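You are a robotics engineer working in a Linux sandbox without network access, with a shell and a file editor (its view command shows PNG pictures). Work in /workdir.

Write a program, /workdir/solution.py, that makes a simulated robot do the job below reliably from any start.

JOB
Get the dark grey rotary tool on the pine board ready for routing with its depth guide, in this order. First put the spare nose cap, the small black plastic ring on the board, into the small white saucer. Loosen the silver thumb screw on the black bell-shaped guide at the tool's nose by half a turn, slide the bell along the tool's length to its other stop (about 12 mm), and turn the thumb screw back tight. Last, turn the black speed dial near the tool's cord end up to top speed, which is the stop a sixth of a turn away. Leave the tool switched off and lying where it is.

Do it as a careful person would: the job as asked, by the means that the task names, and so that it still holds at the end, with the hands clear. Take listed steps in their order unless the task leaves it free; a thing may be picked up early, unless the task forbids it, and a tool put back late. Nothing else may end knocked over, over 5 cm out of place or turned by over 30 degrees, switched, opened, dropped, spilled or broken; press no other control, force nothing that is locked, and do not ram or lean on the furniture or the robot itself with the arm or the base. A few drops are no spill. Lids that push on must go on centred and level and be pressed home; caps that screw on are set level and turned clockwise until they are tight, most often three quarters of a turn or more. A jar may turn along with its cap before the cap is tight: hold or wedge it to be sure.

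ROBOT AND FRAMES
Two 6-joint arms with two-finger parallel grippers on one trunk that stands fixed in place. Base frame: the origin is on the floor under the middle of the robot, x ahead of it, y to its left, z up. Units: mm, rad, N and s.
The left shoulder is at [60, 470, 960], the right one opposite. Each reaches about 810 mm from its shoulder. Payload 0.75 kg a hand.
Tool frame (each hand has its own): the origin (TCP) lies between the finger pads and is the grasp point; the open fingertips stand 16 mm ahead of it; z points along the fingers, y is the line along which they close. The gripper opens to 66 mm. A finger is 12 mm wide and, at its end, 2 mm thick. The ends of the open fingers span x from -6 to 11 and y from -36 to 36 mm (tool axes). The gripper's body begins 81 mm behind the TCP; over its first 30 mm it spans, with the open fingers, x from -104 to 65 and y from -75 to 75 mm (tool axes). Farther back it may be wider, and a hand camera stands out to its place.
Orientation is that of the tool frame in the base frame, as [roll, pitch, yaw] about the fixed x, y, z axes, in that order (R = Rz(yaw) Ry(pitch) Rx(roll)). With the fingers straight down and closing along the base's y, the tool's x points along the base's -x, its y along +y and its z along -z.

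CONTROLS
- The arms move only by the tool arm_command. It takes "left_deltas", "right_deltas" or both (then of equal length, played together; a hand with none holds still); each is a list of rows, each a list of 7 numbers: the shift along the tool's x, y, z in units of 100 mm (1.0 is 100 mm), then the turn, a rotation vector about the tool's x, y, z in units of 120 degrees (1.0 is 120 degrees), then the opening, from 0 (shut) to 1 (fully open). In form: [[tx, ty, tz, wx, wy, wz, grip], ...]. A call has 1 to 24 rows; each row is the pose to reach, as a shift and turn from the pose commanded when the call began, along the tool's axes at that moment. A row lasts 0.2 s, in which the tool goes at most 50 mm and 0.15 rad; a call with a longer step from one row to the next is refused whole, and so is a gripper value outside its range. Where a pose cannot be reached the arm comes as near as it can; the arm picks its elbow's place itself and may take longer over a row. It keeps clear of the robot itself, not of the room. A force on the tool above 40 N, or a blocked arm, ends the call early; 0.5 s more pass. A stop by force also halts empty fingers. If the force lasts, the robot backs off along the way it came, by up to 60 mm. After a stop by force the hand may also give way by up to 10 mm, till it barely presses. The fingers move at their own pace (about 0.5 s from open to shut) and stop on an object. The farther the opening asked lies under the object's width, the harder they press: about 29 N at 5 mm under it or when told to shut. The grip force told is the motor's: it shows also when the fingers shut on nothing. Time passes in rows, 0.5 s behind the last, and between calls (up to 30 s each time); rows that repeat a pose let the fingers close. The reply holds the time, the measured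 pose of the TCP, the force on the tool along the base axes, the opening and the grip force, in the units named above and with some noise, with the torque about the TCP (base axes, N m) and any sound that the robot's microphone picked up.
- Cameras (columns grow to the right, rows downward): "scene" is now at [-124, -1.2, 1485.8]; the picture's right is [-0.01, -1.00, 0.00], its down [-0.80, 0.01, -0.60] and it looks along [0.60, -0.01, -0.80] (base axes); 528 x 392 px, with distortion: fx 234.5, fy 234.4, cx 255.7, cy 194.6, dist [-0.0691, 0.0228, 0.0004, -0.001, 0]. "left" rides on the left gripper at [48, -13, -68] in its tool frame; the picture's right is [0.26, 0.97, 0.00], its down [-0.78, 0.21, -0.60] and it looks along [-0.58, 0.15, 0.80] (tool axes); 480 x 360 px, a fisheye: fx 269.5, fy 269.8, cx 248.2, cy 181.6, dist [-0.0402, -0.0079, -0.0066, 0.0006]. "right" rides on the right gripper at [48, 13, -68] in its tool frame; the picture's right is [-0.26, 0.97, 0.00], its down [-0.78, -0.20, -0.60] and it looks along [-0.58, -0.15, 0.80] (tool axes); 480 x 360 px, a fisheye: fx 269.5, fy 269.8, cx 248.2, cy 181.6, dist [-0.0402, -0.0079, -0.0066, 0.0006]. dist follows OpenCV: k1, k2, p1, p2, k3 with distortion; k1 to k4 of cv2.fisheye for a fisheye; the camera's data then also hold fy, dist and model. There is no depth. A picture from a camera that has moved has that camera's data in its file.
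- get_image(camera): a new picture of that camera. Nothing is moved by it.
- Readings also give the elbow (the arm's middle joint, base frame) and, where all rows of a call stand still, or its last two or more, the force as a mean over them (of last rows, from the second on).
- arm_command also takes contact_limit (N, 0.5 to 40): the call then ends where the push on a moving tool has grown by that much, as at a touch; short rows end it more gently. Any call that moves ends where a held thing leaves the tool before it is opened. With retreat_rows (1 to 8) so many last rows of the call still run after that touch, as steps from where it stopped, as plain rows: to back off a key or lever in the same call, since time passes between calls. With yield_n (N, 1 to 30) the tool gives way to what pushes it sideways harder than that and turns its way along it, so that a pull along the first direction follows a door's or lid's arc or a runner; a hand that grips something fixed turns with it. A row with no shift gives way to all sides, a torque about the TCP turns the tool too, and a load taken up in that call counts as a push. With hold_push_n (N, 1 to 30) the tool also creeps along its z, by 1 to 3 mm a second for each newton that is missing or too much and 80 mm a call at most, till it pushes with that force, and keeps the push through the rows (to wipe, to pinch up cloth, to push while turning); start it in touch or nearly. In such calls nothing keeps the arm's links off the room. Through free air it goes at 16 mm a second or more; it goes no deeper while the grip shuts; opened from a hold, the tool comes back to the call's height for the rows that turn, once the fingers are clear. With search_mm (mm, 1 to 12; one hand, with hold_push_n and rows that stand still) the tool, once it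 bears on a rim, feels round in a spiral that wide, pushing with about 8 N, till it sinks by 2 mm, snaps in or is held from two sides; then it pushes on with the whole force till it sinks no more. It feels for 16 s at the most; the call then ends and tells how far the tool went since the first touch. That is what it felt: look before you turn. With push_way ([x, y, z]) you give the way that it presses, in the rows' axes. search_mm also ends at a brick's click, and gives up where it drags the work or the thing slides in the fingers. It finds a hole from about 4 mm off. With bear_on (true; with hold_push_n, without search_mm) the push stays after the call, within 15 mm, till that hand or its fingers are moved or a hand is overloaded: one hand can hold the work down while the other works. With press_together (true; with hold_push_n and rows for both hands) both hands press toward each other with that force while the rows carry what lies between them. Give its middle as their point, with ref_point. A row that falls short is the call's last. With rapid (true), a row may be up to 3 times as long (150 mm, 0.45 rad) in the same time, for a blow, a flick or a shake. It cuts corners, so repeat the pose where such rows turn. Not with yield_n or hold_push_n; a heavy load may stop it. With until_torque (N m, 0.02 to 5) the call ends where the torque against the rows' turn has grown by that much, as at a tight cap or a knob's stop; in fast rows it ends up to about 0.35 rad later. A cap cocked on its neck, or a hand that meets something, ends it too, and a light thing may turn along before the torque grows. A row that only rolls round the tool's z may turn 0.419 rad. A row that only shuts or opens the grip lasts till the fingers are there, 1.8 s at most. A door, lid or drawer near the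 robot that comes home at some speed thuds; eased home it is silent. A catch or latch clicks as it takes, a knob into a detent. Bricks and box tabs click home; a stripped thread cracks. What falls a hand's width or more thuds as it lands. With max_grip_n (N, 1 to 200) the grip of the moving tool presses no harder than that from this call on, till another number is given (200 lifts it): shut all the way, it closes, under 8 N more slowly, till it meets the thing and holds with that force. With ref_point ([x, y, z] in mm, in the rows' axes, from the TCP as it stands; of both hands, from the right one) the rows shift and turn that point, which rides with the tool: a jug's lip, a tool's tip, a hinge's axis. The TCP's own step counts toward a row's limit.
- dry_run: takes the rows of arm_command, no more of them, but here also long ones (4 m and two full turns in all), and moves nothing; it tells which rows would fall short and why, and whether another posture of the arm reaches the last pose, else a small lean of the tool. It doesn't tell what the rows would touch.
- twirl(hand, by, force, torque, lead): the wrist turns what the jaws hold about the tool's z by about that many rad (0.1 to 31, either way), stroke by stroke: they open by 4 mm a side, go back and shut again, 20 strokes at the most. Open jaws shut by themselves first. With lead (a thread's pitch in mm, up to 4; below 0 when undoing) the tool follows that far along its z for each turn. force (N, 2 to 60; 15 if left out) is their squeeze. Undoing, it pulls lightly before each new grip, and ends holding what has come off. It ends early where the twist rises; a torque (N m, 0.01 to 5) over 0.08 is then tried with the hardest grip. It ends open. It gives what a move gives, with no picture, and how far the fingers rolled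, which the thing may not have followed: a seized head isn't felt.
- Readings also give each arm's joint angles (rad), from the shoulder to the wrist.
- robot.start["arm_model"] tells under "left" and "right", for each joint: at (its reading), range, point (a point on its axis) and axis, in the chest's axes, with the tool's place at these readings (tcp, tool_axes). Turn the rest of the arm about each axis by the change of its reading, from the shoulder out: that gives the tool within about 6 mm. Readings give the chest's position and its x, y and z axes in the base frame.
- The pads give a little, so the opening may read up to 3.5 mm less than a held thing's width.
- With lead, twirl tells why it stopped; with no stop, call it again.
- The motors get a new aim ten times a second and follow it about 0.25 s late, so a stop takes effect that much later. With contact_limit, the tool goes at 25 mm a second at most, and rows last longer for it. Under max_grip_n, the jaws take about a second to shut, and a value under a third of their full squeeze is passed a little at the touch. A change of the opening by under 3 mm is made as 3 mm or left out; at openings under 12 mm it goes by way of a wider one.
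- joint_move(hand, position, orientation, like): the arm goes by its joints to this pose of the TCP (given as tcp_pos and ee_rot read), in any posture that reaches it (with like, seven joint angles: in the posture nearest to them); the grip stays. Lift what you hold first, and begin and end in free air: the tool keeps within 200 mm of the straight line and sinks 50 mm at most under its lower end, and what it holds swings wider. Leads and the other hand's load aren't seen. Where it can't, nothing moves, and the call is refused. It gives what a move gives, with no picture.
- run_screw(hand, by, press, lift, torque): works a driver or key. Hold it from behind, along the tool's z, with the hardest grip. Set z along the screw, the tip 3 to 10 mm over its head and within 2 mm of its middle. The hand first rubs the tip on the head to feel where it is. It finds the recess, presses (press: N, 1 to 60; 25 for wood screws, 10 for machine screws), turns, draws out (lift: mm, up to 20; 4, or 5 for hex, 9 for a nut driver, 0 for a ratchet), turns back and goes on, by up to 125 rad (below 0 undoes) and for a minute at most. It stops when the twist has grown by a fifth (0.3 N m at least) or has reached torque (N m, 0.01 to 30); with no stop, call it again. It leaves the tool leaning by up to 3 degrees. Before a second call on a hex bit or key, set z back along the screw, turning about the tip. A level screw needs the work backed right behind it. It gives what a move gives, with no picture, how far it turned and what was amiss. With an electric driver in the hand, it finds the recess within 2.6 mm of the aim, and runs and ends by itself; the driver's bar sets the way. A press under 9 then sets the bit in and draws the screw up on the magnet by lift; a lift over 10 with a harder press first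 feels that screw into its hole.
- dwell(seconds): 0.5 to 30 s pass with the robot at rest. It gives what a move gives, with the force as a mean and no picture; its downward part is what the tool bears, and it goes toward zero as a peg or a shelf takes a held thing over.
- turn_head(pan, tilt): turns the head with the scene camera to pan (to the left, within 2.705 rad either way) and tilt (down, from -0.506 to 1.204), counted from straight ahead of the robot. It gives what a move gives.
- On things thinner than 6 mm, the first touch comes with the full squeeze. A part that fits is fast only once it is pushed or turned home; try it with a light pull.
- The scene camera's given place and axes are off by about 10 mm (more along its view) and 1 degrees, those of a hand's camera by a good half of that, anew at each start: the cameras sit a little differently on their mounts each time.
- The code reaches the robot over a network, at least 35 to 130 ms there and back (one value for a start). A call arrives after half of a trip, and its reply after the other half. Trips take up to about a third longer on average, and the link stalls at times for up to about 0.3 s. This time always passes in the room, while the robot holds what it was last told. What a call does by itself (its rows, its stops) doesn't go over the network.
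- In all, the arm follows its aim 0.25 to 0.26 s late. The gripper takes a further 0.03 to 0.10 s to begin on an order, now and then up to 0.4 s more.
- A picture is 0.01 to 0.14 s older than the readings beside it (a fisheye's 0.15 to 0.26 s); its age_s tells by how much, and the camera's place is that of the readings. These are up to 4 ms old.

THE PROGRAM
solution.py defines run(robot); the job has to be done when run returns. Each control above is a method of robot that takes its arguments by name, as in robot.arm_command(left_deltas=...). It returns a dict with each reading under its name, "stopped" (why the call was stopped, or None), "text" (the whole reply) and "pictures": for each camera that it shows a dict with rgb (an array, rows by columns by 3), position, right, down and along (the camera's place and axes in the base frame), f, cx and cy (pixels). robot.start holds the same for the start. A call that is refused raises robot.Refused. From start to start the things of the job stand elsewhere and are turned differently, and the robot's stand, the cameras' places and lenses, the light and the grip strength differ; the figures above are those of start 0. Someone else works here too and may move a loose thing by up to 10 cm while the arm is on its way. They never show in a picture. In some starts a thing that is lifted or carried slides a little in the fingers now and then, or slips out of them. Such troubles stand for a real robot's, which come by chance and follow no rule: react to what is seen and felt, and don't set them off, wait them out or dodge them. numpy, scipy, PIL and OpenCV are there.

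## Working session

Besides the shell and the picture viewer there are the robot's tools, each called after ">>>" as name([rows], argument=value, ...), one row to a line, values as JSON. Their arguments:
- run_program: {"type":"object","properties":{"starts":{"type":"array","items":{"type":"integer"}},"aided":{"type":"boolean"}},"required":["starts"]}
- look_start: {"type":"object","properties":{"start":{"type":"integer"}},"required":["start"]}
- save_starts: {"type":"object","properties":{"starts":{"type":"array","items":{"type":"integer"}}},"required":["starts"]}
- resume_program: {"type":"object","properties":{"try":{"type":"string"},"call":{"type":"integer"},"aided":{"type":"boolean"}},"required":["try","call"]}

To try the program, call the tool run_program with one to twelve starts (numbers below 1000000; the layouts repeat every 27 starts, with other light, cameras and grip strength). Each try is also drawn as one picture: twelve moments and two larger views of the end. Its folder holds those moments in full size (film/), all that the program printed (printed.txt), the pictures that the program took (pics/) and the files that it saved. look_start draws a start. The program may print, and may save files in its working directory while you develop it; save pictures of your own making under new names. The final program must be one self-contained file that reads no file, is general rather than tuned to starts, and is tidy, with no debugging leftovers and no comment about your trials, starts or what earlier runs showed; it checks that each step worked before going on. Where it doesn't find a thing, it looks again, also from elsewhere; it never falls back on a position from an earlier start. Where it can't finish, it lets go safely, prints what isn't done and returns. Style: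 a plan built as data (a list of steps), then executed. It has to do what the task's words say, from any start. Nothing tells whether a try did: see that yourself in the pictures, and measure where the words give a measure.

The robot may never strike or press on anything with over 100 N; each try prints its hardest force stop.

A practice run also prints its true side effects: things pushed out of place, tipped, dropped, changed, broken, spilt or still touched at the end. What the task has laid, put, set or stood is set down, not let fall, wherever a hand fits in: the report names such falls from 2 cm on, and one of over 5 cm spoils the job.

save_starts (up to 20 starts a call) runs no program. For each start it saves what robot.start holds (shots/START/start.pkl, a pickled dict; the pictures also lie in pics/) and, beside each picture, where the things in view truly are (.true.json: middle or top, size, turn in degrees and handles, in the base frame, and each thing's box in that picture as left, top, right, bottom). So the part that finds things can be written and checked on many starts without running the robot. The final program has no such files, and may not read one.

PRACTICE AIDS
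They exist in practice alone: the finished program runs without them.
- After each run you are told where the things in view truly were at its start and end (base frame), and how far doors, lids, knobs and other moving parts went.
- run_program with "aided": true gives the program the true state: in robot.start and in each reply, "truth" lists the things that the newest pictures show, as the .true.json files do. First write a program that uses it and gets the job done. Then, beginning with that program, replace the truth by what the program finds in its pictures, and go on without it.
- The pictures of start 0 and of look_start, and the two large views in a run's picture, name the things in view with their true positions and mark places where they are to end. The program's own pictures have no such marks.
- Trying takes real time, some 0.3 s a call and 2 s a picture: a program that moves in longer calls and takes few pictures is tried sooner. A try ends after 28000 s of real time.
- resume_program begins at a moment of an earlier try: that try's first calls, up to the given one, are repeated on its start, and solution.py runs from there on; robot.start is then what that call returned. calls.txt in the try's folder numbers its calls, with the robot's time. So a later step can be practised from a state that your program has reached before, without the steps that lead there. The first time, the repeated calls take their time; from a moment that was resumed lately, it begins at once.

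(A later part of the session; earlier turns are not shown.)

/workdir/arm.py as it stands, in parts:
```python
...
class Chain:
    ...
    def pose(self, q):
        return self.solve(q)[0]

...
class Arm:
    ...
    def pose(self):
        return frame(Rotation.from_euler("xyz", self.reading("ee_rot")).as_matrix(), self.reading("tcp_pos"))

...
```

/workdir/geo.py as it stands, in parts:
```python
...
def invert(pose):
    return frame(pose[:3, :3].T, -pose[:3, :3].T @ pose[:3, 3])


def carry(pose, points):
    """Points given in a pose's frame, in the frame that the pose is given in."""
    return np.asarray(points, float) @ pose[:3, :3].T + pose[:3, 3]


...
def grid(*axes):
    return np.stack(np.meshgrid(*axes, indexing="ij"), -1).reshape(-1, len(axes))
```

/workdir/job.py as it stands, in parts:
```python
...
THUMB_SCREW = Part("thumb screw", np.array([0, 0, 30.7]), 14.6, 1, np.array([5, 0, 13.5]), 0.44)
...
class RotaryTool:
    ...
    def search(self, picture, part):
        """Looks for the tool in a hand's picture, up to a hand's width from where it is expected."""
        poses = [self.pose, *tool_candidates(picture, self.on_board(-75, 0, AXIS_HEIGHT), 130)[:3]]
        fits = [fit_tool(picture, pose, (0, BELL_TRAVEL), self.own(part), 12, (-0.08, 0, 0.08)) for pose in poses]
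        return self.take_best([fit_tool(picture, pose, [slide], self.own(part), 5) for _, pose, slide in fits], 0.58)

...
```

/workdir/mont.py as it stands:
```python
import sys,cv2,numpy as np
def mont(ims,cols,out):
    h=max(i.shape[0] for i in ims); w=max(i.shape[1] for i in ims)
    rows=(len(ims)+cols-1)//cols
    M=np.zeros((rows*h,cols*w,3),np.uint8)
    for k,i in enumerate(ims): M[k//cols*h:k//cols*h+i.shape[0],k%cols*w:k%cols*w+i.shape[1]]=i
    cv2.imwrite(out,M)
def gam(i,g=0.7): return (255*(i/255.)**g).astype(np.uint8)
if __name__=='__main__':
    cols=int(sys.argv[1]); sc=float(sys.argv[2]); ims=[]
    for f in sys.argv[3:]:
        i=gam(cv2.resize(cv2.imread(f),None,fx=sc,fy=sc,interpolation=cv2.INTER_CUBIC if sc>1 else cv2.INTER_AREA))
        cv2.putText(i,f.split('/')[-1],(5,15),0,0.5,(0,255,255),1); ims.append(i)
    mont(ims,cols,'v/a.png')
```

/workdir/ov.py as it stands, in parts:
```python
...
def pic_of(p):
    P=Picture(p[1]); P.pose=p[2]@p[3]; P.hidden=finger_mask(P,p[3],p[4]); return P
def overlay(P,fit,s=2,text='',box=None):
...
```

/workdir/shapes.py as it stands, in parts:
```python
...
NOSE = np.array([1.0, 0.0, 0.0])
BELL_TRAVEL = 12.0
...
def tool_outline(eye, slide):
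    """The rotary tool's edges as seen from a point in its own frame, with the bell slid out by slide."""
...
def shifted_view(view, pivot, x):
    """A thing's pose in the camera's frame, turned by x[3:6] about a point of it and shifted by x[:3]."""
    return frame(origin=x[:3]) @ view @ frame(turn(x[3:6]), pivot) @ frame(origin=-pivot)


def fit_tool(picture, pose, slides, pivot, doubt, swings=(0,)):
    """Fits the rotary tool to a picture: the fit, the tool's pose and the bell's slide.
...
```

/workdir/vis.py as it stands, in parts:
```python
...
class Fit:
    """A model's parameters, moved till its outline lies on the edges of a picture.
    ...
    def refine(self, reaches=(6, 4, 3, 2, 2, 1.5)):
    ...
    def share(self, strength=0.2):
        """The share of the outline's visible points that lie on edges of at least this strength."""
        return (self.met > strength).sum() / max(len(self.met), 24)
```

View /workdir/v/a.png

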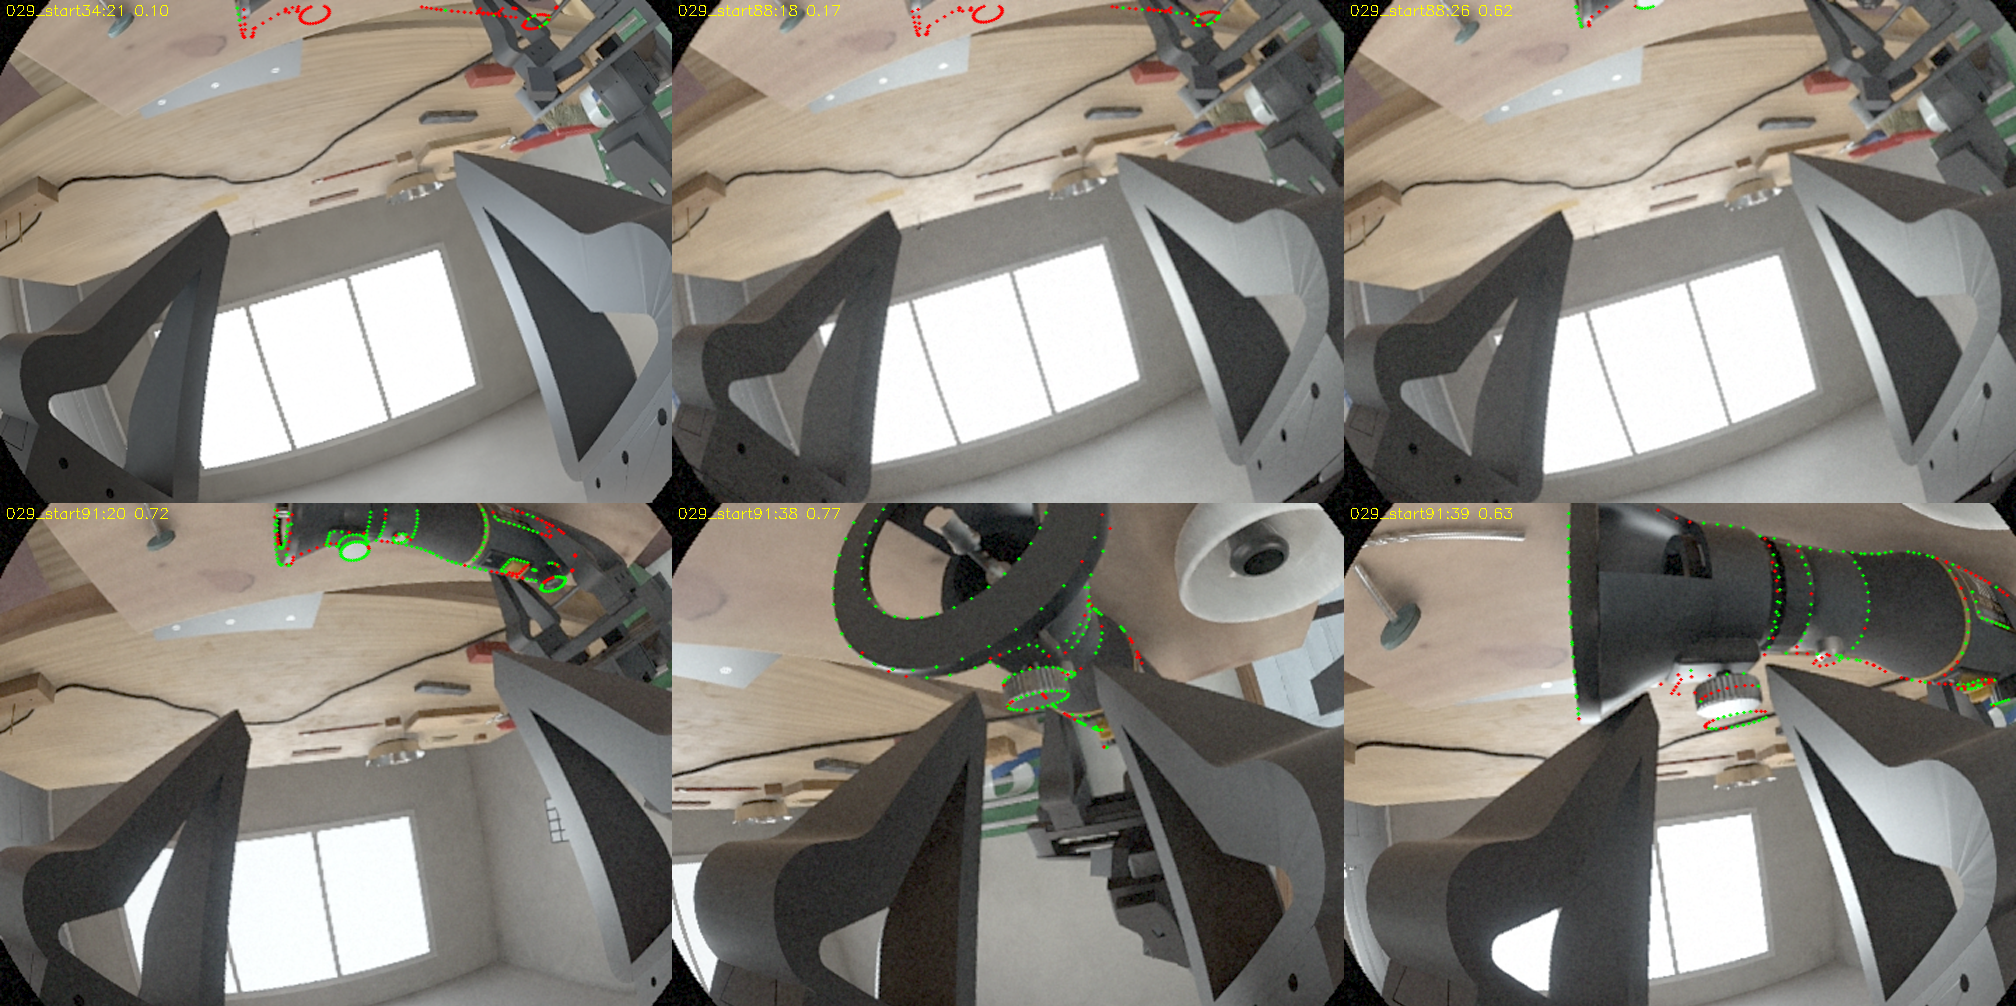

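```bash
cd /workdir && cat vis.py | sed -n 60,195p; grep -n "def fit_tool" -A32 shapes.py
```

```text
        self.parts = []

    def add(self, kind, points, ways, seen=True):
        count = len(points)
        self.parts.append((points, np.broadcast_to(ways, (count, 3)), np.full(count, kind), np.full(count, seen)))

    def line(self, kind, a, b, count):
        a, b = np.array(a, float), np.array(b, float)
        self.add(kind, a + (b - a) * (np.arange(count)[:, None] + 0.5) / count, unit(b - a))

    def circle(self, kind, centre, radius, count, seen=True):
        """A level circle, seen from above."""
        out = compass_rose(count)
        self.add(kind, np.asarray(centre) + radius * out, np.cross(UP, out), seen)

    def close(self):
        self.points, self.ways, self.kinds, self.seen = map(np.concatenate, zip(*self.parts))
        return self

    def in_sight(self):
        return self.seen


def in_picture(picture, view, outline):
    """Pixels and outward normals of an outline; the inside lies left of the edge's way."""
    pixels = picture.project(carry(view, outline.points))
    way = unit(picture.project(carry(view, outline.points + 0.1 * outline.ways)) - pixels)
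    return pixels, np.c_[-way[:, 1], way[:, 0]]


def edge_response(picture, spots, normals, kind):
    normal = normals[:, None]
    along = normal[..., ::-1] * [1, -1]

    def at(image, offset):
        return sum(picture.sample(image, spots + offset * normal + s * along) for s in (-1.2, 1.2)) / 2

    def step(image):
        return 4 * (at(image, 1.0) - at(image, -1.0)) / ((at(image, 3.0) + at(image, -3.0)) / 2 + 20)

    def cooling():
        return 4 * (at(picture.warmth, -1.5) - at(picture.warmth, 1.5))

    if kind == DARK:
        return step(picture.red)
    if kind == WHITE:
        return np.maximum(-step(picture.blue), -cooling())
    if kind == EITHER:
        return np.maximum(abs(step(picture.red)), abs(step(picture.blue)))
    if kind == ORANGE:
        return cooling()
    return 2 * (2 * at(picture.warmth, 0) - at(picture.warmth, -4) - at(picture.warmth, 4))


def edge_strength(picture, spots, normals, kinds):
    """How well each spot (points x candidates x 2) looks like its kind of edge; about 1 is clear."""
    strength = np.zeros(spots.shape[:2])
    for kind in set(kinds):
        chosen = kinds == kind
        strength[chosen] = edge_response(picture, spots[chosen], normals[chosen], kind)
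    return np.maximum(strength, 0)


def find_edges(picture, pixels, normals, kinds, reach):
    """Offset along each normal of the best edge near it, and that edge's strength."""
    offsets = np.arange(-1.5 * reach - 1, 1.5 * reach + 1.01, 0.5)
    strength = edge_strength(picture, pixels[:, None] + offsets[:, None] * normals[:, None], normals, kinds)
    before, here, after = strength[:, :-2], strength[:, 1:-1], strength[:, 2:]
    peaks = np.tanh(here) * (here >= before) * (here > after)
    best = (peaks * np.exp(-0.5 * (offsets[1:-1] / reach) ** 2)).argmax(1)
    rows = np.arange(len(best))
    a, b, c = before[rows, best], here[rows, best], after[rows, best]
    fine = np.clip(0.25 * (a - c) / np.minimum(a - 2 * b + c, -1e-6), -0.25, 0.25)
    return offsets[best + 1] + fine, peaks[rows, best]


class Fit:
    """A model's parameters, moved till its outline lies on the edges of a picture.

    model(x) gives the thing's pose in the camera's frame and its outline.
    spread tells how far each parameter is expected to lie from its guess.
    """

    def __init__(self, picture, model, guess, spread):
        self.picture, self.model = picture, model
        self.guess, self.spread = np.array(guess, float), np.array(spread, float)
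        self.x, self.score, self.met = self.guess.copy(), 0.0, np.zeros(0)

    def look(self):
        view, self.outline = self.model(self.x)
        self.pixels, self.normals = in_picture(self.picture, view, self.outline)
        self.used = self.outline.in_sight() & self.picture.shows(self.pixels)
        return self.used.sum() >= 8

    def slopes(self, which=slice(None)):
        """Pixels of shift per spread of each parameter: points x 2 x parameters."""
        columns = []
        for step in np.diag(self.spread * 0.01)[which]:
            view, outline = self.model(self.x + step)
            columns.append((self.picture.project(carry(view, outline.points)) - self.pixels)[self.used] / 0.01)
        return np.stack(columns, -1)

    def search(self, steps, which=(0, 1, 2)):
        """Tries steps of some parameters and takes the one that meets most edges."""
        if self.look():
            which = list(which)
            shifts = self.slopes(which) @ (steps / self.spread[which]).T
            spots = self.pixels[self.used][:, None] + shifts.transpose(0, 2, 1)
            strength = edge_strength(self.picture, spots, self.normals[self.used], self.outline.kinds[self.used])
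            scores = np.tanh(strength).mean(0)
            self.x[which] += steps[scores.argmax()]
            self.score = scores.max()
        return self

    def refine(self, reaches=(6, 4, 3, 2, 2, 1.5)):
        for reach in reaches:
            if not self.look():
                return self
            normals = self.normals[self.used]
            offsets, strength = find_edges(self.picture, self.pixels[self.used], normals,
                                           self.outline.kinds[self.used], reach)
            slopes = np.einsum("ni,nip->np", normals, self.slopes())
            prior = (self.guess - self.x) / self.spread
            step = np.zeros(len(prior))
            for _ in range(4):
                miss = offsets - slopes @ step
                weight = 0.4 * strength ** 2 / (1 + (2.5 * miss / reach) ** 2) ** 2
                weighted = slopes.T * weight
                step = np.linalg.solve(weighted @ slopes + np.eye(len(prior)), weighted @ offsets + prior)
            self.x += step * self.spread
        self.met = strength * (abs(miss) < 1.3)
        return self

    def share(self, strength=0.2):
        """The share of the outline's visible points that lie on edges of at least this strength."""
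        return (self.met > strength).sum() / max(len(self.met), 24)
118:def fit_tool(picture, pose, slides, pivot, doubt, swings=(0,)):
119-    """Fits the rotary tool to a picture: the fit, the tool's pose and the bell's slide.
120-
121-    The pose is guessed to within doubt (mm) at pivot; each of slides and swings is tried as a beginning.
122-    """
123-    view = invert(picture.pose) @ pose
124-
125-    def model(x):
126-        moved = shifted_view(view, pivot, x)
127-        return moved, tool_outline(invert(moved)[:3, 3], x[6])
128-
129-    across = np.linspace(-2 * doubt, 2 * doubt, int(3 * doubt) | 1)
130-    steps = grid(across, across, [-doubt, 0, doubt])
131-    spread = [doubt] * 3 + [min(0.007 * doubt, 0.06)] * 3 + [2]
132-    fits = [Fit(picture, model, [0] * 5 + [swing, slide], spread).search(steps) for swing in swings for slide in slides]
133-    reaches = (12, 8, 6, 4) * (doubt > 4) + (5, 3, 2, 1.5)
134-    fit = max((fit.refine(reaches) for fit in sorted(fits, key=lambda fit: -fit.score)[:3]), key=Fit.share)
135-    return fit, picture.pose @ model(fit.x)[0], np.clip(fit.x[6], 0, BELL_TRAVEL)
136-
137-
138-def dial_face(picture, pose):
139-    """The pale figures on top of the speed dial, redrawn as seen from straight above."""
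140-    steps = np.arange(-12, 12.1, 0.25)
141-    places = grid(steps, steps, [0]).reshape(len(steps), -1, 3)
142-    pixels = picture.pixels_of(carry(pose, places + [DIAL[0], 0, DIAL[3]]))
143-    face = np.log(picture.sample(picture.grey, pixels) + 10)
144-    figures = cv2.morphologyEx(face, cv2.MORPH_TOPHAT, np.ones((9, 9), np.uint8))
145-    figures = np.minimum(figures, np.percentile(figures, 95)) * (np.linalg.norm(places, axis=-1) < DIAL[1] - 1.2)
146-    return np.float32(figures - cv2.GaussianBlur(figures, (0, 0), 5))
147-
148-
149-def face_turn(before, after):
150-    """By how much a face has turned counter-clockwise, or None where the two do not match."""
```

```bash
cd /workdir && cat ov.py | head -30; cat > rj.py <<'E'
from ov import *
from job import *
from multiprocessing import Pool
def work(run):
    pics,lags,hist=pickle.load(open(f'runs/{run}/log.pkl','rb')); out=[]; prev=0
    for i,p in enumerate(pics):
        if p[6] is None: continue
        tool,sl,before=p[6]; s0=prev; prev=sl
        if p[0]!='right': continue
        own=THUMB_SCREW.point+s0*NOSE
        pinch=carry(p[2],THUMB_SCREW.own)
        if np.linalg.norm(pinch-carry(tool,own))>22 or np.linalg.norm(carry(tool,own)-carry(before,own))<3: continue
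        P=pic_of(p)
        a=fit_tool(P,before,[s0],own,5)
        b=fit_tool(P,a[1],[s0],own,5)
        c=fit_tool(P,before,[s0],own,9)
        d=fit_tool(P,c[1],[s0],own,5)
        fs=[a,b,c,d]; best=max(fs,key=lambda f:f[0].share())
        pl=lambda f:carry(f[1],THUMB_SCREW.point+f[2]*NOSE)
        out.append((run,i,np.linalg.norm(pl(best)-carry(before,own)),[f[0].share() for f in fs],[np.linalg.norm(pl(f)-pl(best)) for f in fs]))
    return out
if __name__=='__main__':
    res=sum(Pool(2).map(work,sys.argv[1:]),[])
    pickle.dump(res,open('rj.pkl','wb'))
    print(len(res),'share',np.mean([r[3] for r in res],0).round(3),'err>1.5',(np.array([r[4] for r in res])>1.5).sum(0),'err>3',(np.array([r[4] for r in res])>3).sum(0))
    for r in res:
        if max(r[4])>2: print(r[0],r[1],'jump %.1f'%r[2],np.round(r[3],2),np.round(r[4],1))
E
time OMP_NUM_THREADS=1 python3 rj.py 029_start{64,10,37,44,71,88,91} 028_start{61,62,63,65,54,55}
```

```text
from find import *
from mont import *
import pickle,sys
np.set_printoptions(precision=1,suppress=True,linewidth=200)
def pic_of(p):
    P=Picture(p[1]); P.pose=p[2]@p[3]; P.hidden=finger_mask(P,p[3],p[4]); return P
def overlay(P,fit,s=2,text='',box=None):
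    im=gam(cv2.resize(np.uint8(P.rgb[...,::-1]),None,fx=s,fy=s,interpolation=cv2.INTER_CUBIC),0.6).copy()
    fit.look(); px=fit.pixels[fit.used]
    off,st=find_edges(P,px,fit.normals[fit.used],fit.outline.kinds[fit.used],1.5)
    for u,o,k in zip(px,off,st):
        c=(0,255,0) if abs(o)<1.3 and k>0.2 else (0,0,255)
        cv2.circle(im,tuple(np.int32(((u+.5)*s-.5)*16)),18,c,-1,cv2.LINE_AA,4)
    if box is not None: im=im[int(box[1]*s):int(box[3]*s),int(box[0]*s):int(box[2]*s)].copy()
    cv2.putText(im,text,(5,15),0,0.5,(0,255,255),1)
    return im
289 share [0.7 0.7 0.7 0.7] err>1.5 [16  3 35 16] err>3 [12  1 30 13]
029_start64 41 jump 8.3 [0.8 0.8 0.6 0.8] [0.1 0.  4.7 0.1]
029_start10 52 jump 7.1 [0.7 0.7 0.5 0.4] [ 0.   0.1 12.9 14.5]
029_start37 35 jump 7.2 [0.8 0.7 0.4 0.7] [0.  0.2 5.  0.2]
029_start37 37 jump 8.2 [0.5 0.5 0.8 0.8] [4.5 4.8 0.  0.1]
029_start37 41 jump 8.0 [0.6 0.8 0.6 0.8] [2.1 0.  0.4 0.3]
029_start37 44 jump 8.2 [0.8 0.8 0.5 0.7] [0.  0.1 4.8 1.1]
029_start37 55 jump 6.8 [0.7 0.7 0.6 0.7] [0.1 0.  4.3 0. ]
029_start44 42 jump 10.9 [0.6 0.7 0.7 0.8] [4.5 0.3 0.1 0. ]
029_start44 58 jump 12.9 [0.7 0.7 0.7 0.7] [4.1 0.  0.  0. ]
029_start71 25 jump 12.7 [0.7 0.7 0.5 0.5] [0.  0.2 7.7 8.3]
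029_start71 35 jump 11.3 [0.7 0.7 0.5 0.5] [0.  0.3 3.9 3. ]
029_start71 53 jump 11.7 [0.7 0.8 0.8 0.8] [3.9 0.1 0.  0.1]
029_start71 69 jump 13.0 [0.6 0.7 0.6 0.7] [4. 0. 4. 0.]
029_start88 45 jump 4.5 [0.7 0.7 0.5 0.5] [0.1 0.  5.8 5.7]
029_start88 49 jump 5.3 [0.7 0.7 0.5 0.7] [0.  0.2 5.5 0.3]
029_start88 52 jump 5.4 [0.7 0.7 0.5 0.7] [0.8 0.8 2.1 0. ]
029_start88 60 jump 4.6 [0.7 0.7 0.5 0.7] [1.8 1.8 9.8 0. ]
029_start88 72 jump 5.3 [0.7 0.7 0.6 0.6] [0.  0.3 8.2 9.2]
029_start88 80 jump 5.8 [0.7 0.7 0.6 0.5] [0.  0.3 6.  6.2]
029_start91 39 jump 11.7 [0.6 0.6 0.6 0.5] [0.1 0.  3.2 3.2]
029_start91 40 jump 13.1 [0.7 0.7 0.7 0.7] [3.1 0.4 0.4 0. ]
029_start91 55 jump 7.4 [0.7 0.8 0.6 0.7] [0.3 0.  4.6 0.3]
029_start91 59 jump 7.5 [0.8 0.7 0.6 0.8] [0.8 0.8 4.8 0. ]
028_start61 25 jump 6.5 [0.7 0.7 0.5 0.5] [ 0.   0.5 10.2  9.5]
028_start61 37 jump 7.0 [0.7 0.7 0.5 0.6] [0.4 0.  6.9 4.9]
028_start61 38 jump 4.3 [0.6 0.7 0.6 0.7] [4.7 0.  4.7 0. ]
028_start61 43 jump 5.3 [0.5 0.8 0.5 0.4] [1.4 0.  9.2 9.1]
028_start61 54 jump 5.1 [0.7 0.7 0.5 0.7] [0.  0.1 9.  0.5]
028_start61 60 jump 5.2 [0.7 0.7 0.5 0.5] [0.1 0.  8.8 9. ]
028_start61 64 jump 5.4 [0.7 0.7 0.5 0.5] [0.1 0.  8.1 8.7]
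028_start61 68 jump 5.0 [0.5 0.7 0.5 0.5] [5.4 0.  8.3 8.5]
028_start62 35 jump 6.7 [0.8 0.8 0.6 0.6] [0.  0.1 1.9 2. ]
028_start62 43 jump 6.6 [0.8 0.8 0.5 0.5] [0.1 0.  2.4 2.3]
028_start62 65 jump 3.3 [0.7 0.8 0.8 0.8] [3.9 0.2 0.  0.1]
028_start62 69 jump 4.4 [0.7 0.8 0.8 0.8] [3.8 0.3 0.  0. ]
028_start54 31 jump 7.2 [0.6 0.8 0.8 0.8] [3.5 0.  0.  0. ]
028_start54 37 jump 6.2 [0.8 0.8 0.6 0.8] [0.4 0.2 5.2 0. ]
028_start54 41 jump 6.4 [0.8 0.8 0.6 0.8] [0.  0.3 4.6 0.2]
028_start54 49 jump 5.3 [0.7 0.8 0.7 0.8] [4.3 0.  4.3 0.1]
028_start54 53 jump 5.9 [0.8 0.8 0.7 0.8] [0.  0.1 4.2 0.2]
028_start54 57 jump 6.5 [0.8 0.8 0.6 0.8] [0.  0.1 4.3 0.2]
028_start54 61 jump 6.6 [0.8 0.8 0.7 0.8] [0.  0.  4.5 0.2]
028_start54 71 jump 4.0 [0.6 0.6 0.8 0.9] [2.6 2.3 0.  0. ]
real	2m8.454s
user	4m5.556s
sys	0m3.279s
```

```bash
cd /workdir && cat > t39.py <<'E'
from ov import *
from job import *
import shapes
pics,lags,hist=pickle.load(open('runs/029_start91/log.pkl','rb'))
p=pics[39]; P=pic_of(p); tool,sl,before=p[6]; own=THUMB_SCREW.point+1.5*NOSE
pl=lambda f:carry(f[1],THUMB_SCREW.point+f[2]*NOSE)
print('before',carry(before,own),'taken',carry(tool,own),'earlier',carry(pics[35][6][0],own), 'cam',P.pose[:3,3],P.pose[:3,2])
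ims=[]
for name,g,d in (('before',before,5),('taken',tool,5),('taken3',tool,3),('earlier',pics[35][6][0],5),('earlier3',pics[35][6][0],3),('before4',before,4)):
    f=fit_tool(P,g,[1.5],own,d); print(name,'%.2f'%f[0].share(),pl(f),f[2],f[0].x)
    ims.append(overlay(P,f[0],2,name+' %.2f'%f[0].share(),(140,0,480,200)))
mont(ims,3,'v/a.png')
E
python3 t39.py; sed -n 1,116p shapes.py
```

```text
before [507.   80.4 837.1] taken [501.4  83.4 846.6] earlier [502.3  85.9 843.2] cam [426.4  49.9 865.6] [ 1.   0.3 -0.1]
before 0.61 [501.4  84.2 846.6] 0.7126623243578072 [ 5.7  8.1 -5.6 -0.   0.   0.   0.7]
taken 0.61 [501.4  84.2 846.7] 0.8385280652798074 [ 0.1  0.   0.  -0.  -0.  -0.   0.8]
taken3 0.62 [501.4  84.2 846.6] 0.8432276534114586 [ 0.1  0.   0.  -0.  -0.  -0.   0.8]
earlier 0.77 [503.7  84.1 843.2] 3.5689207755580785 [-0.1  0.1  1.4  0.   0.   0.   3.6]
earlier3 0.59 [503.5  87.8 843.3] 0.0 [ 0.1  0.2  1.3  0.  -0.   0.  -0. ]
before4 0.61 [501.5  84.2 846.6] 0.8200313108648273 [ 5.8  8.1 -5.5 -0.   0.   0.   0.8]
from hand import *

# The rotary tool's own frame: x along its axis toward the nose, z toward the side with the
# controls, the origin on the axis under the thumb screw while the bell is at its rear stop.
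NOSE = np.array([1.0, 0.0, 0.0])
BELL_TRAVEL = 12.0
AXIS_HEIGHT, AXIS_SLOPE = 30.0, 0.03
# Profiles and lines round the axis: x, radius.
BODY = np.array([[-182.4, 9.0], [-178.4, 18.1], [-172.4, 22.6], [-162, 24.6], [-150, 25.2], [-135, 25.7], [-120, 25.6],
                 [-105, 25.5], [-90, 25.1], [-80, 24.3], [-70, 23.0], [-60, 19.6], [-50, 17.5], [-39, 16.5]])
NECK = np.array([[-37, 15.8], [-19, 15.4], [-18, 16.6], [-9.6, 16.8]])
BELL = np.array([[-9.1, 18.5], [8.1, 18.9], [29.9, 28.1], [30, 32.0], [34.1, 31.5]])
SEAMS = np.array([[-37.9, 16.2], [-18.5, 16.3], [-9.6, 15.6]])
STRIPE_RING, BELL_MOUTH = np.array([-80.3, 24.5]), np.array([34.1, 21.8])
# Upright round controls: x, radius, foot, top, chamfer.
SCREW = np.array([0, 7.3, 27.0, 32.7, 0.0])
BUTTON = np.array([-29.5, 4.1, 15, 18.9])
DIAL = np.array([-147.4, 10.7, 22.6, 34.4, 0.85])
# Level rectangles: front, back, half width, height. The switch is the one at "off".
SWITCH, BOSS = np.array([-103.9, -120.6, 7.0, 26.4]), np.array([12.6, -7.1, 5.7, 23.7])
DIAL_MARK = np.array([[-130.5, 0, 24.6], [-134.5, 0, 24.6]])
# The orange border of the label on each flank, from corner to corner: x, angle from the top.
LABEL = np.array([[-141.7, 1.8], [-141.7, 1.2], [-88.6, 1.2], [-88.6, 1.8]])


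def inside_tool(points, slide):
    x, y, z = np.moveaxis(points, -1, 0)
    body = np.interp(x, *np.r_[[[-210, 4], [-183, 7]], BODY, NECK, [[-7, 14], [8, 14]]].T, left=0, right=0)
    inside = np.hypot(y, z) < np.maximum(body, np.interp(x - slide, *BELL.T, left=0, right=0))
    for along, (centre, radius, _, top, _) in ((x - slide, SCREW), (x, DIAL)):
        inside |= (np.hypot(along - centre, y) < radius) & (z > 0) & (z < top)
    return inside


def add_contour(outline, eye, points, ways, outward):
    """Adds points of a dark thing's contour, with their ways turned so that the inside is opposite to outward."""
    flip = (np.cross(ways, eye - points) * outward).sum(1, keepdims=True) < 0
    outline.add(DARK, points, np.where(flip, -ways, ways))


def add_flanks(outline, eye, profile, count):
    """The two sides, as seen from the eye, of a body turned about the x axis."""
    share = (np.arange(count)[:, None, None] + 0.5) / count
    run = np.diff(profile, axis=0)
    x, radius = (profile[:-1] + share * run).reshape(-1, 2).T
    slope = np.tile(run[:, 1] / run[:, 0], count)
    half = np.arccos(np.clip((radius - slope * (x - eye[0])) / np.hypot(*eye[1:]), -1, 1))
    for angle in np.arctan2(eye[2], eye[1]) + np.array([-half, half]):
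        out = np.c_[0 * x, np.cos(angle), np.sin(angle)]
        add_contour(outline, eye, x[:, None] * NOSE + radius[:, None] * out, unit(NOSE + slope[:, None] * out), out)


def add_labels(outline, eye):
    for first, last, count in zip(LABEL, LABEL[1:], (4, 12, 4)):
        x, angle = np.linspace(first, last, 2 * count + 1).T
        for side in (-1, 1):
            out = np.c_[0 * x, side * np.sin(angle), np.cos(angle)]
            points = x[:, None] * NOSE + np.interp(x, *BODY.T)[:, None] * out
            facing = (unit(eye - points) * out).sum(1) > 0.3
            outline.add(STRIPE, points[1::2], unit(points[2::2] - points[:-1:2]), facing[1::2])


def add_knob(outline, eye, x, radius, foot, top, chamfer):
    near = compass_rose(32) @ unit(eye - [x, 0, top]) > 0.15
    outline.circle(EITHER, [x, 0, top], radius - chamfer, 32, near)
    outline.circle(EITHER, [x, 0, top - chamfer], radius, 32, ~near)
    outline.circle(EITHER, [x, 0, foot], radius, 24)


def add_rectangle(outline, kind, front, back, half, height):
    corners = [(front, half, height), (back, half, height), (back, -half, height), (front, -half, height)]
    for k in range(4):
        outline.line(kind, corners[k - 1], corners[k], 5)


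def tool_outline(eye, slide):
    """The rotary tool's edges as seen from a point in its own frame, with the bell slid out by slide."""
    outline, bell = Outline(), BELL + [slide, 0]
    for profile, count in ((BODY, 3), (NECK[:2], 5), (NECK[2:], 2)):
        add_flanks(outline, eye, profile, count)
    add_flanks(outline, eye, bell[:3], 5)
    out = np.roll(compass_rose(40), 1, axis=1)
    ways, near = np.cross(NOSE, out), out @ unit(eye * [0, 1, 1]) > 0.55
    for x, radius in bell[3:]:
        add_contour(outline, eye, x * NOSE + radius * out, ways, out)
    contours = sum(len(part[0]) for part in outline.parts)
    rings = [(STRIPE, STRIPE_RING, near), *((EITHER, ring, near) for ring in (*SEAMS, bell[0], bell[-1])),
             (EITHER, BELL_MOUTH + [slide, 0], eye[0] > BELL_MOUTH[0] + 25)]
    for kind, (x, radius), seen in rings:
        outline.add(kind, x * NOSE + radius * out, ways, seen)
    add_knob(outline, eye, SCREW[0] + slide, *SCREW[1:])
    add_knob(outline, eye, *DIAL)
    outline.circle(WHITE, [BUTTON[0], 0, BUTTON[3]], BUTTON[1], 12)
    outline.line(STRIPE, *DIAL_MARK, 4)
    add_labels(outline, eye)
    add_rectangle(outline, ORANGE, *SWITCH)
    add_rectangle(outline, EITHER, *BOSS + [slide, slide, 0, 0])
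    outline.close()

    def in_sight():
        sight = unit(eye - outline.points)
        spots = outline.points + 0.7 * unit(np.cross(outline.ways, sight))
        spots[contours:] = outline.points[contours:] + 0.3 * UP
        steps = np.r_[-np.arange(1, 60, 2.5), np.arange(2, 60, 2.5)]
        blocked = inside_tool(spots[:, None] + steps[:, None] * sight[:, None], slide)
        blocked[contours:, steps < 0] = False
        return outline.seen & ~blocked.any(1)

    outline.in_sight = in_sight
    return outline


def shifted_view(view, pivot, x):
    """A thing's pose in the camera's frame, turned by x[3:6] about a point of it and shifted by x[:3]."""
    return frame(origin=x[:3]) @ view @ frame(turn(x[3:6]), pivot) @ frame(origin=-pivot)
```

View /workdir/v/a.png

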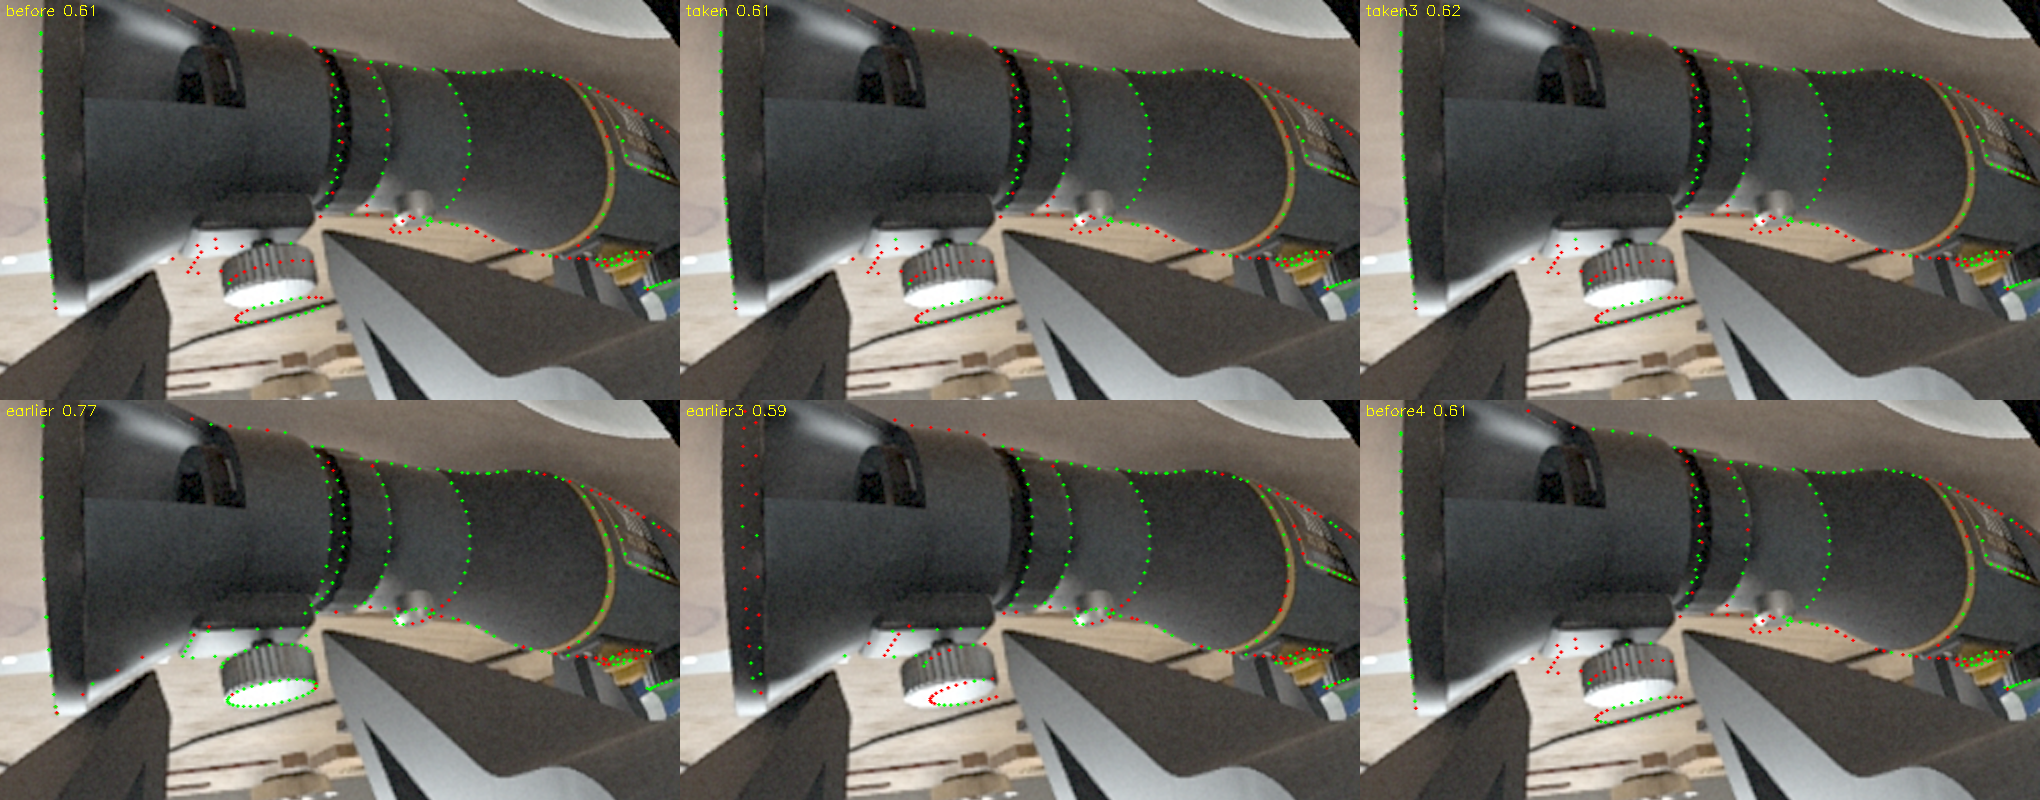

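```bash
cd /workdir && cat > rj.py <<'E'
from ov import *
from job import *
from multiprocessing import Pool
import time
def fit2(picture, pose, slides, pivot, doubt, depths=(0,), coarse=True, keep=3):
    view = invert(picture.pose) @ pose
    def model(x):
        moved = shifted_view(view, pivot, x)
        return moved, tool_outline(invert(moved)[:3, 3], x[6])
    across = np.linspace(-2 * doubt, 2 * doubt, int(3 * doubt) | 1)
    spread = [doubt] * 3 + [min(0.007 * doubt, 0.06)] * 3 + [2]
    fits = [Fit(picture, model, [0] * 6 + [slide], spread).search(grid(across, across, [d])) for d in depths for slide in slides]
    reaches = (12, 8, 6, 4) * coarse + (5, 3, 2, 1.5)
    fit = max((fit.refine(reaches) for fit in sorted(fits, key=lambda fit: -fit.score)[:keep]), key=Fit.share)
    return fit, picture.pose @ model(fit.x)[0], np.clip(fit.x[6], 0, BELL_TRAVEL)
B=lambda *fs:max(fs,key=lambda f:f[0].share())
def work(run):
    pics,lags,hist=pickle.load(open(f'runs/{run}/log.pkl','rb')); out=[]; prev=0; views=[]
    for i,p in enumerate(pics):
        if p[6] is None: continue
        tool,sl,before=p[6]; s0=prev; prev=sl
        if p[0]!='right': continue
        own=THUMB_SCREW.point+s0*NOSE
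        pinch=carry(p[2],THUMB_SCREW.own)
        old=list(views[-5:]); views.append((p[2],tool))
        if np.linalg.norm(pinch-carry(tool,own))>22 or np.linalg.norm(carry(tool,own)-carry(before,own))<3: continue
        P=pic_of(p)
        like=max(old,key=lambda v:v[0][:3,1]@p[2][:3,1])[1]
        a=fit_tool(P,before,[s0],own,5)
        b=B(a,fit_tool(P,a[1],[a[2]],own,5))
        m=B(a,fit_tool(P,like,[s0],own,5))
        m2=B(m,fit_tool(P,m[1],[m[2]],own,5))
        d=fit2(P,before,[s0],own,5,(-5,0,5))
        d2=B(d,fit2(P,d[1],[d[2]],own,5,(-5,0,5)))
        dm=B(d,fit2(P,like,[s0],own,5,(-5,0,5)))
        dm2=B(dm,fit2(P,dm[1],[dm[2]],own,5,(-5,0,5)))
        fs=[a,b,m,m2,d,d2,dm,dm2]; best=B(*fs)
        pl=lambda f:carry(f[1],THUMB_SCREW.point+f[2]*NOSE)
        out.append((run,i,np.linalg.norm(pl(best)-carry(before,own)),[f[0].share() for f in fs],[np.linalg.norm(pl(f)-pl(best)) for f in fs]))
    return out
if __name__=='__main__':
    np.set_printoptions(precision=2,suppress=True,linewidth=200)
    res=sum(Pool(2).map(work,sys.argv[1:],1),[])
    pickle.dump(res,open('rj.pkl','wb'))
    print(len(res),'share',np.mean([r[3] for r in res],0),'err>1.5',(np.array([r[4] for r in res])>1.5).sum(0),'err>3',(np.array([r[4] for r in res])>3).sum(0))
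    for r in res:
        if max(r[4])>1.5 or max(r[3])<0.66: print(r[0],r[1],'jump %.1f'%r[2],np.round(r[3],2),np.round(r[4],1))
E
time OMP_NUM_THREADS=1 python3 rj.py 029_start{64,10,37,44,71,88,91} 028_start{61,62,63,65,54,55}
```

```text
289 share [0.74 0.75 0.75 0.76 0.75 0.76 0.76 0.76] err>1.5 [19 14  7  6  4  1  3  1] err>3 [14 12  5  5  1  1  2  1]
029_start37 37 jump 8.2 [0.52 0.52 0.76 0.76 0.54 0.57 0.76 0.76] [4.5 4.5 0.  0.  4.8 5.6 0.  0. ]
029_start37 41 jump 8.0 [0.57 0.79 0.78 0.78 0.57 0.79 0.78 0.78] [2.1 0.  0.  0.  2.1 0.  0.  0. ]
029_start44 42 jump 10.9 [0.64 0.64 0.64 0.64 0.68 0.76 0.74 0.74] [4.4 4.4 4.4 4.4 0.1 0.  0.  0. ]
029_start44 58 jump 12.9 [0.67 0.68 0.74 0.74 0.74 0.74 0.74 0.74] [4.1 4.2 0.1 0.1 0.  0.  0.  0. ]
029_start71 53 jump 11.7 [0.65 0.65 0.77 0.78 0.76 0.77 0.77 0.78] [3.9 3.9 0.  0.  0.2 0.1 0.  0. ]
029_start71 57 jump 10.7 [0.61 0.76 0.63 0.63 0.76 0.76 0.76 0.76] [0.4 0.  4.1 4.1 0.2 0.1 0.2 0.1]
029_start71 69 jump 13.0 [0.64 0.64 0.74 0.75 0.72 0.75 0.74 0.75] [4.  4.1 0.1 0.  0.1 0.1 0.1 0. ]
029_start88 76 jump 5.2 [0.52 0.53 0.68 0.69 0.68 0.69 0.69 0.7 ] [5.7 7.1 0.3 0.  0.4 0.  0.3 0. ]
029_start91 39 jump 7.7 [0.61 0.64 0.78 0.79 0.79 0.8  0.79 0.8 ] [4.2 4.4 0.1 0.  0.1 0.  0.1 0. ]
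029_start91 40 jump 12.6 [0.65 0.71 0.67 0.71 0.65 0.71 0.67 0.71] [2.5 0.  2.  0.1 2.5 0.  2.  0.1]
029_start91 45 jump 7.5 [0.6  0.6  0.62 0.62 0.6  0.6  0.62 0.79] [0.3 0.3 5.1 5.1 0.3 0.3 5.2 0. ]
028_start61 33 jump 5.9 [0.65 0.65 0.66 0.66 0.65 0.65 0.66 0.66] [0. 0. 0. 0. 0. 0. 0. 0.]
028_start61 34 jump 3.6 [0.6  0.66 0.6  0.66 0.65 0.66 0.66 0.66] [1.2 0.2 1.2 0.2 0.8 0.  4.4 4.4]
028_start61 38 jump 4.2 [0.6  0.6  0.65 0.65 0.68 0.68 0.68 0.68] [4.7 4.7 0.5 0.5 0.  0.  0.  0. ]
028_start61 43 jump 4.9 [0.48 0.74 0.73 0.74 0.48 0.74 0.73 0.74] [1.7 0.4 0.1 0.  1.7 0.4 0.1 0. ]
028_start61 68 jump 4.9 [0.45 0.7  0.72 0.72 0.71 0.72 0.72 0.72] [5.4 0.1 0.  0.  0.1 0.1 0.  0. ]
028_start62 65 jump 3.3 [0.65 0.65 0.75 0.76 0.76 0.76 0.76 0.76] [3.9 3.9 0.2 0.  0.1 0.1 0.1 0.1]
028_start62 69 jump 4.3 [0.65 0.65 0.76 0.76 0.77 0.77 0.77 0.77] [3.8 3.8 0.3 0.2 0.1 0.  0.1 0. ]
028_start54 31 jump 7.1 [0.57 0.81 0.81 0.81 0.8  0.8  0.81 0.81] [3.6 0.2 0.  0.  0.2 0.2 0.  0. ]
028_start54 49 jump 5.2 [0.68 0.68 0.68 0.68 0.76 0.76 0.76 0.76] [4.3 4.3 4.3 4.3 0.  0.  0.  0. ]
028_start54 71 jump 4.0 [0.63 0.63 0.86 0.86 0.86 0.86 0.86 0.86] [2.5 2.5 0.2 0.2 0.  0.  0.  0. ]
028_start54 72 jump 2.8 [0.57 0.58 0.57 0.58 0.75 0.78 0.75 0.78] [2.8 2.7 2.8 2.7 0.1 0.  0.1 0. ]
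028_start55 34 jump 1.1 [0.65 0.65 0.65 0.65 0.75 0.75 0.75 0.75] [5.4 5.4 5.4 5.4 0.  0.  0.  0. ]
real	7m33.316s
user	14m40.741s
sys	0m3.080s
```

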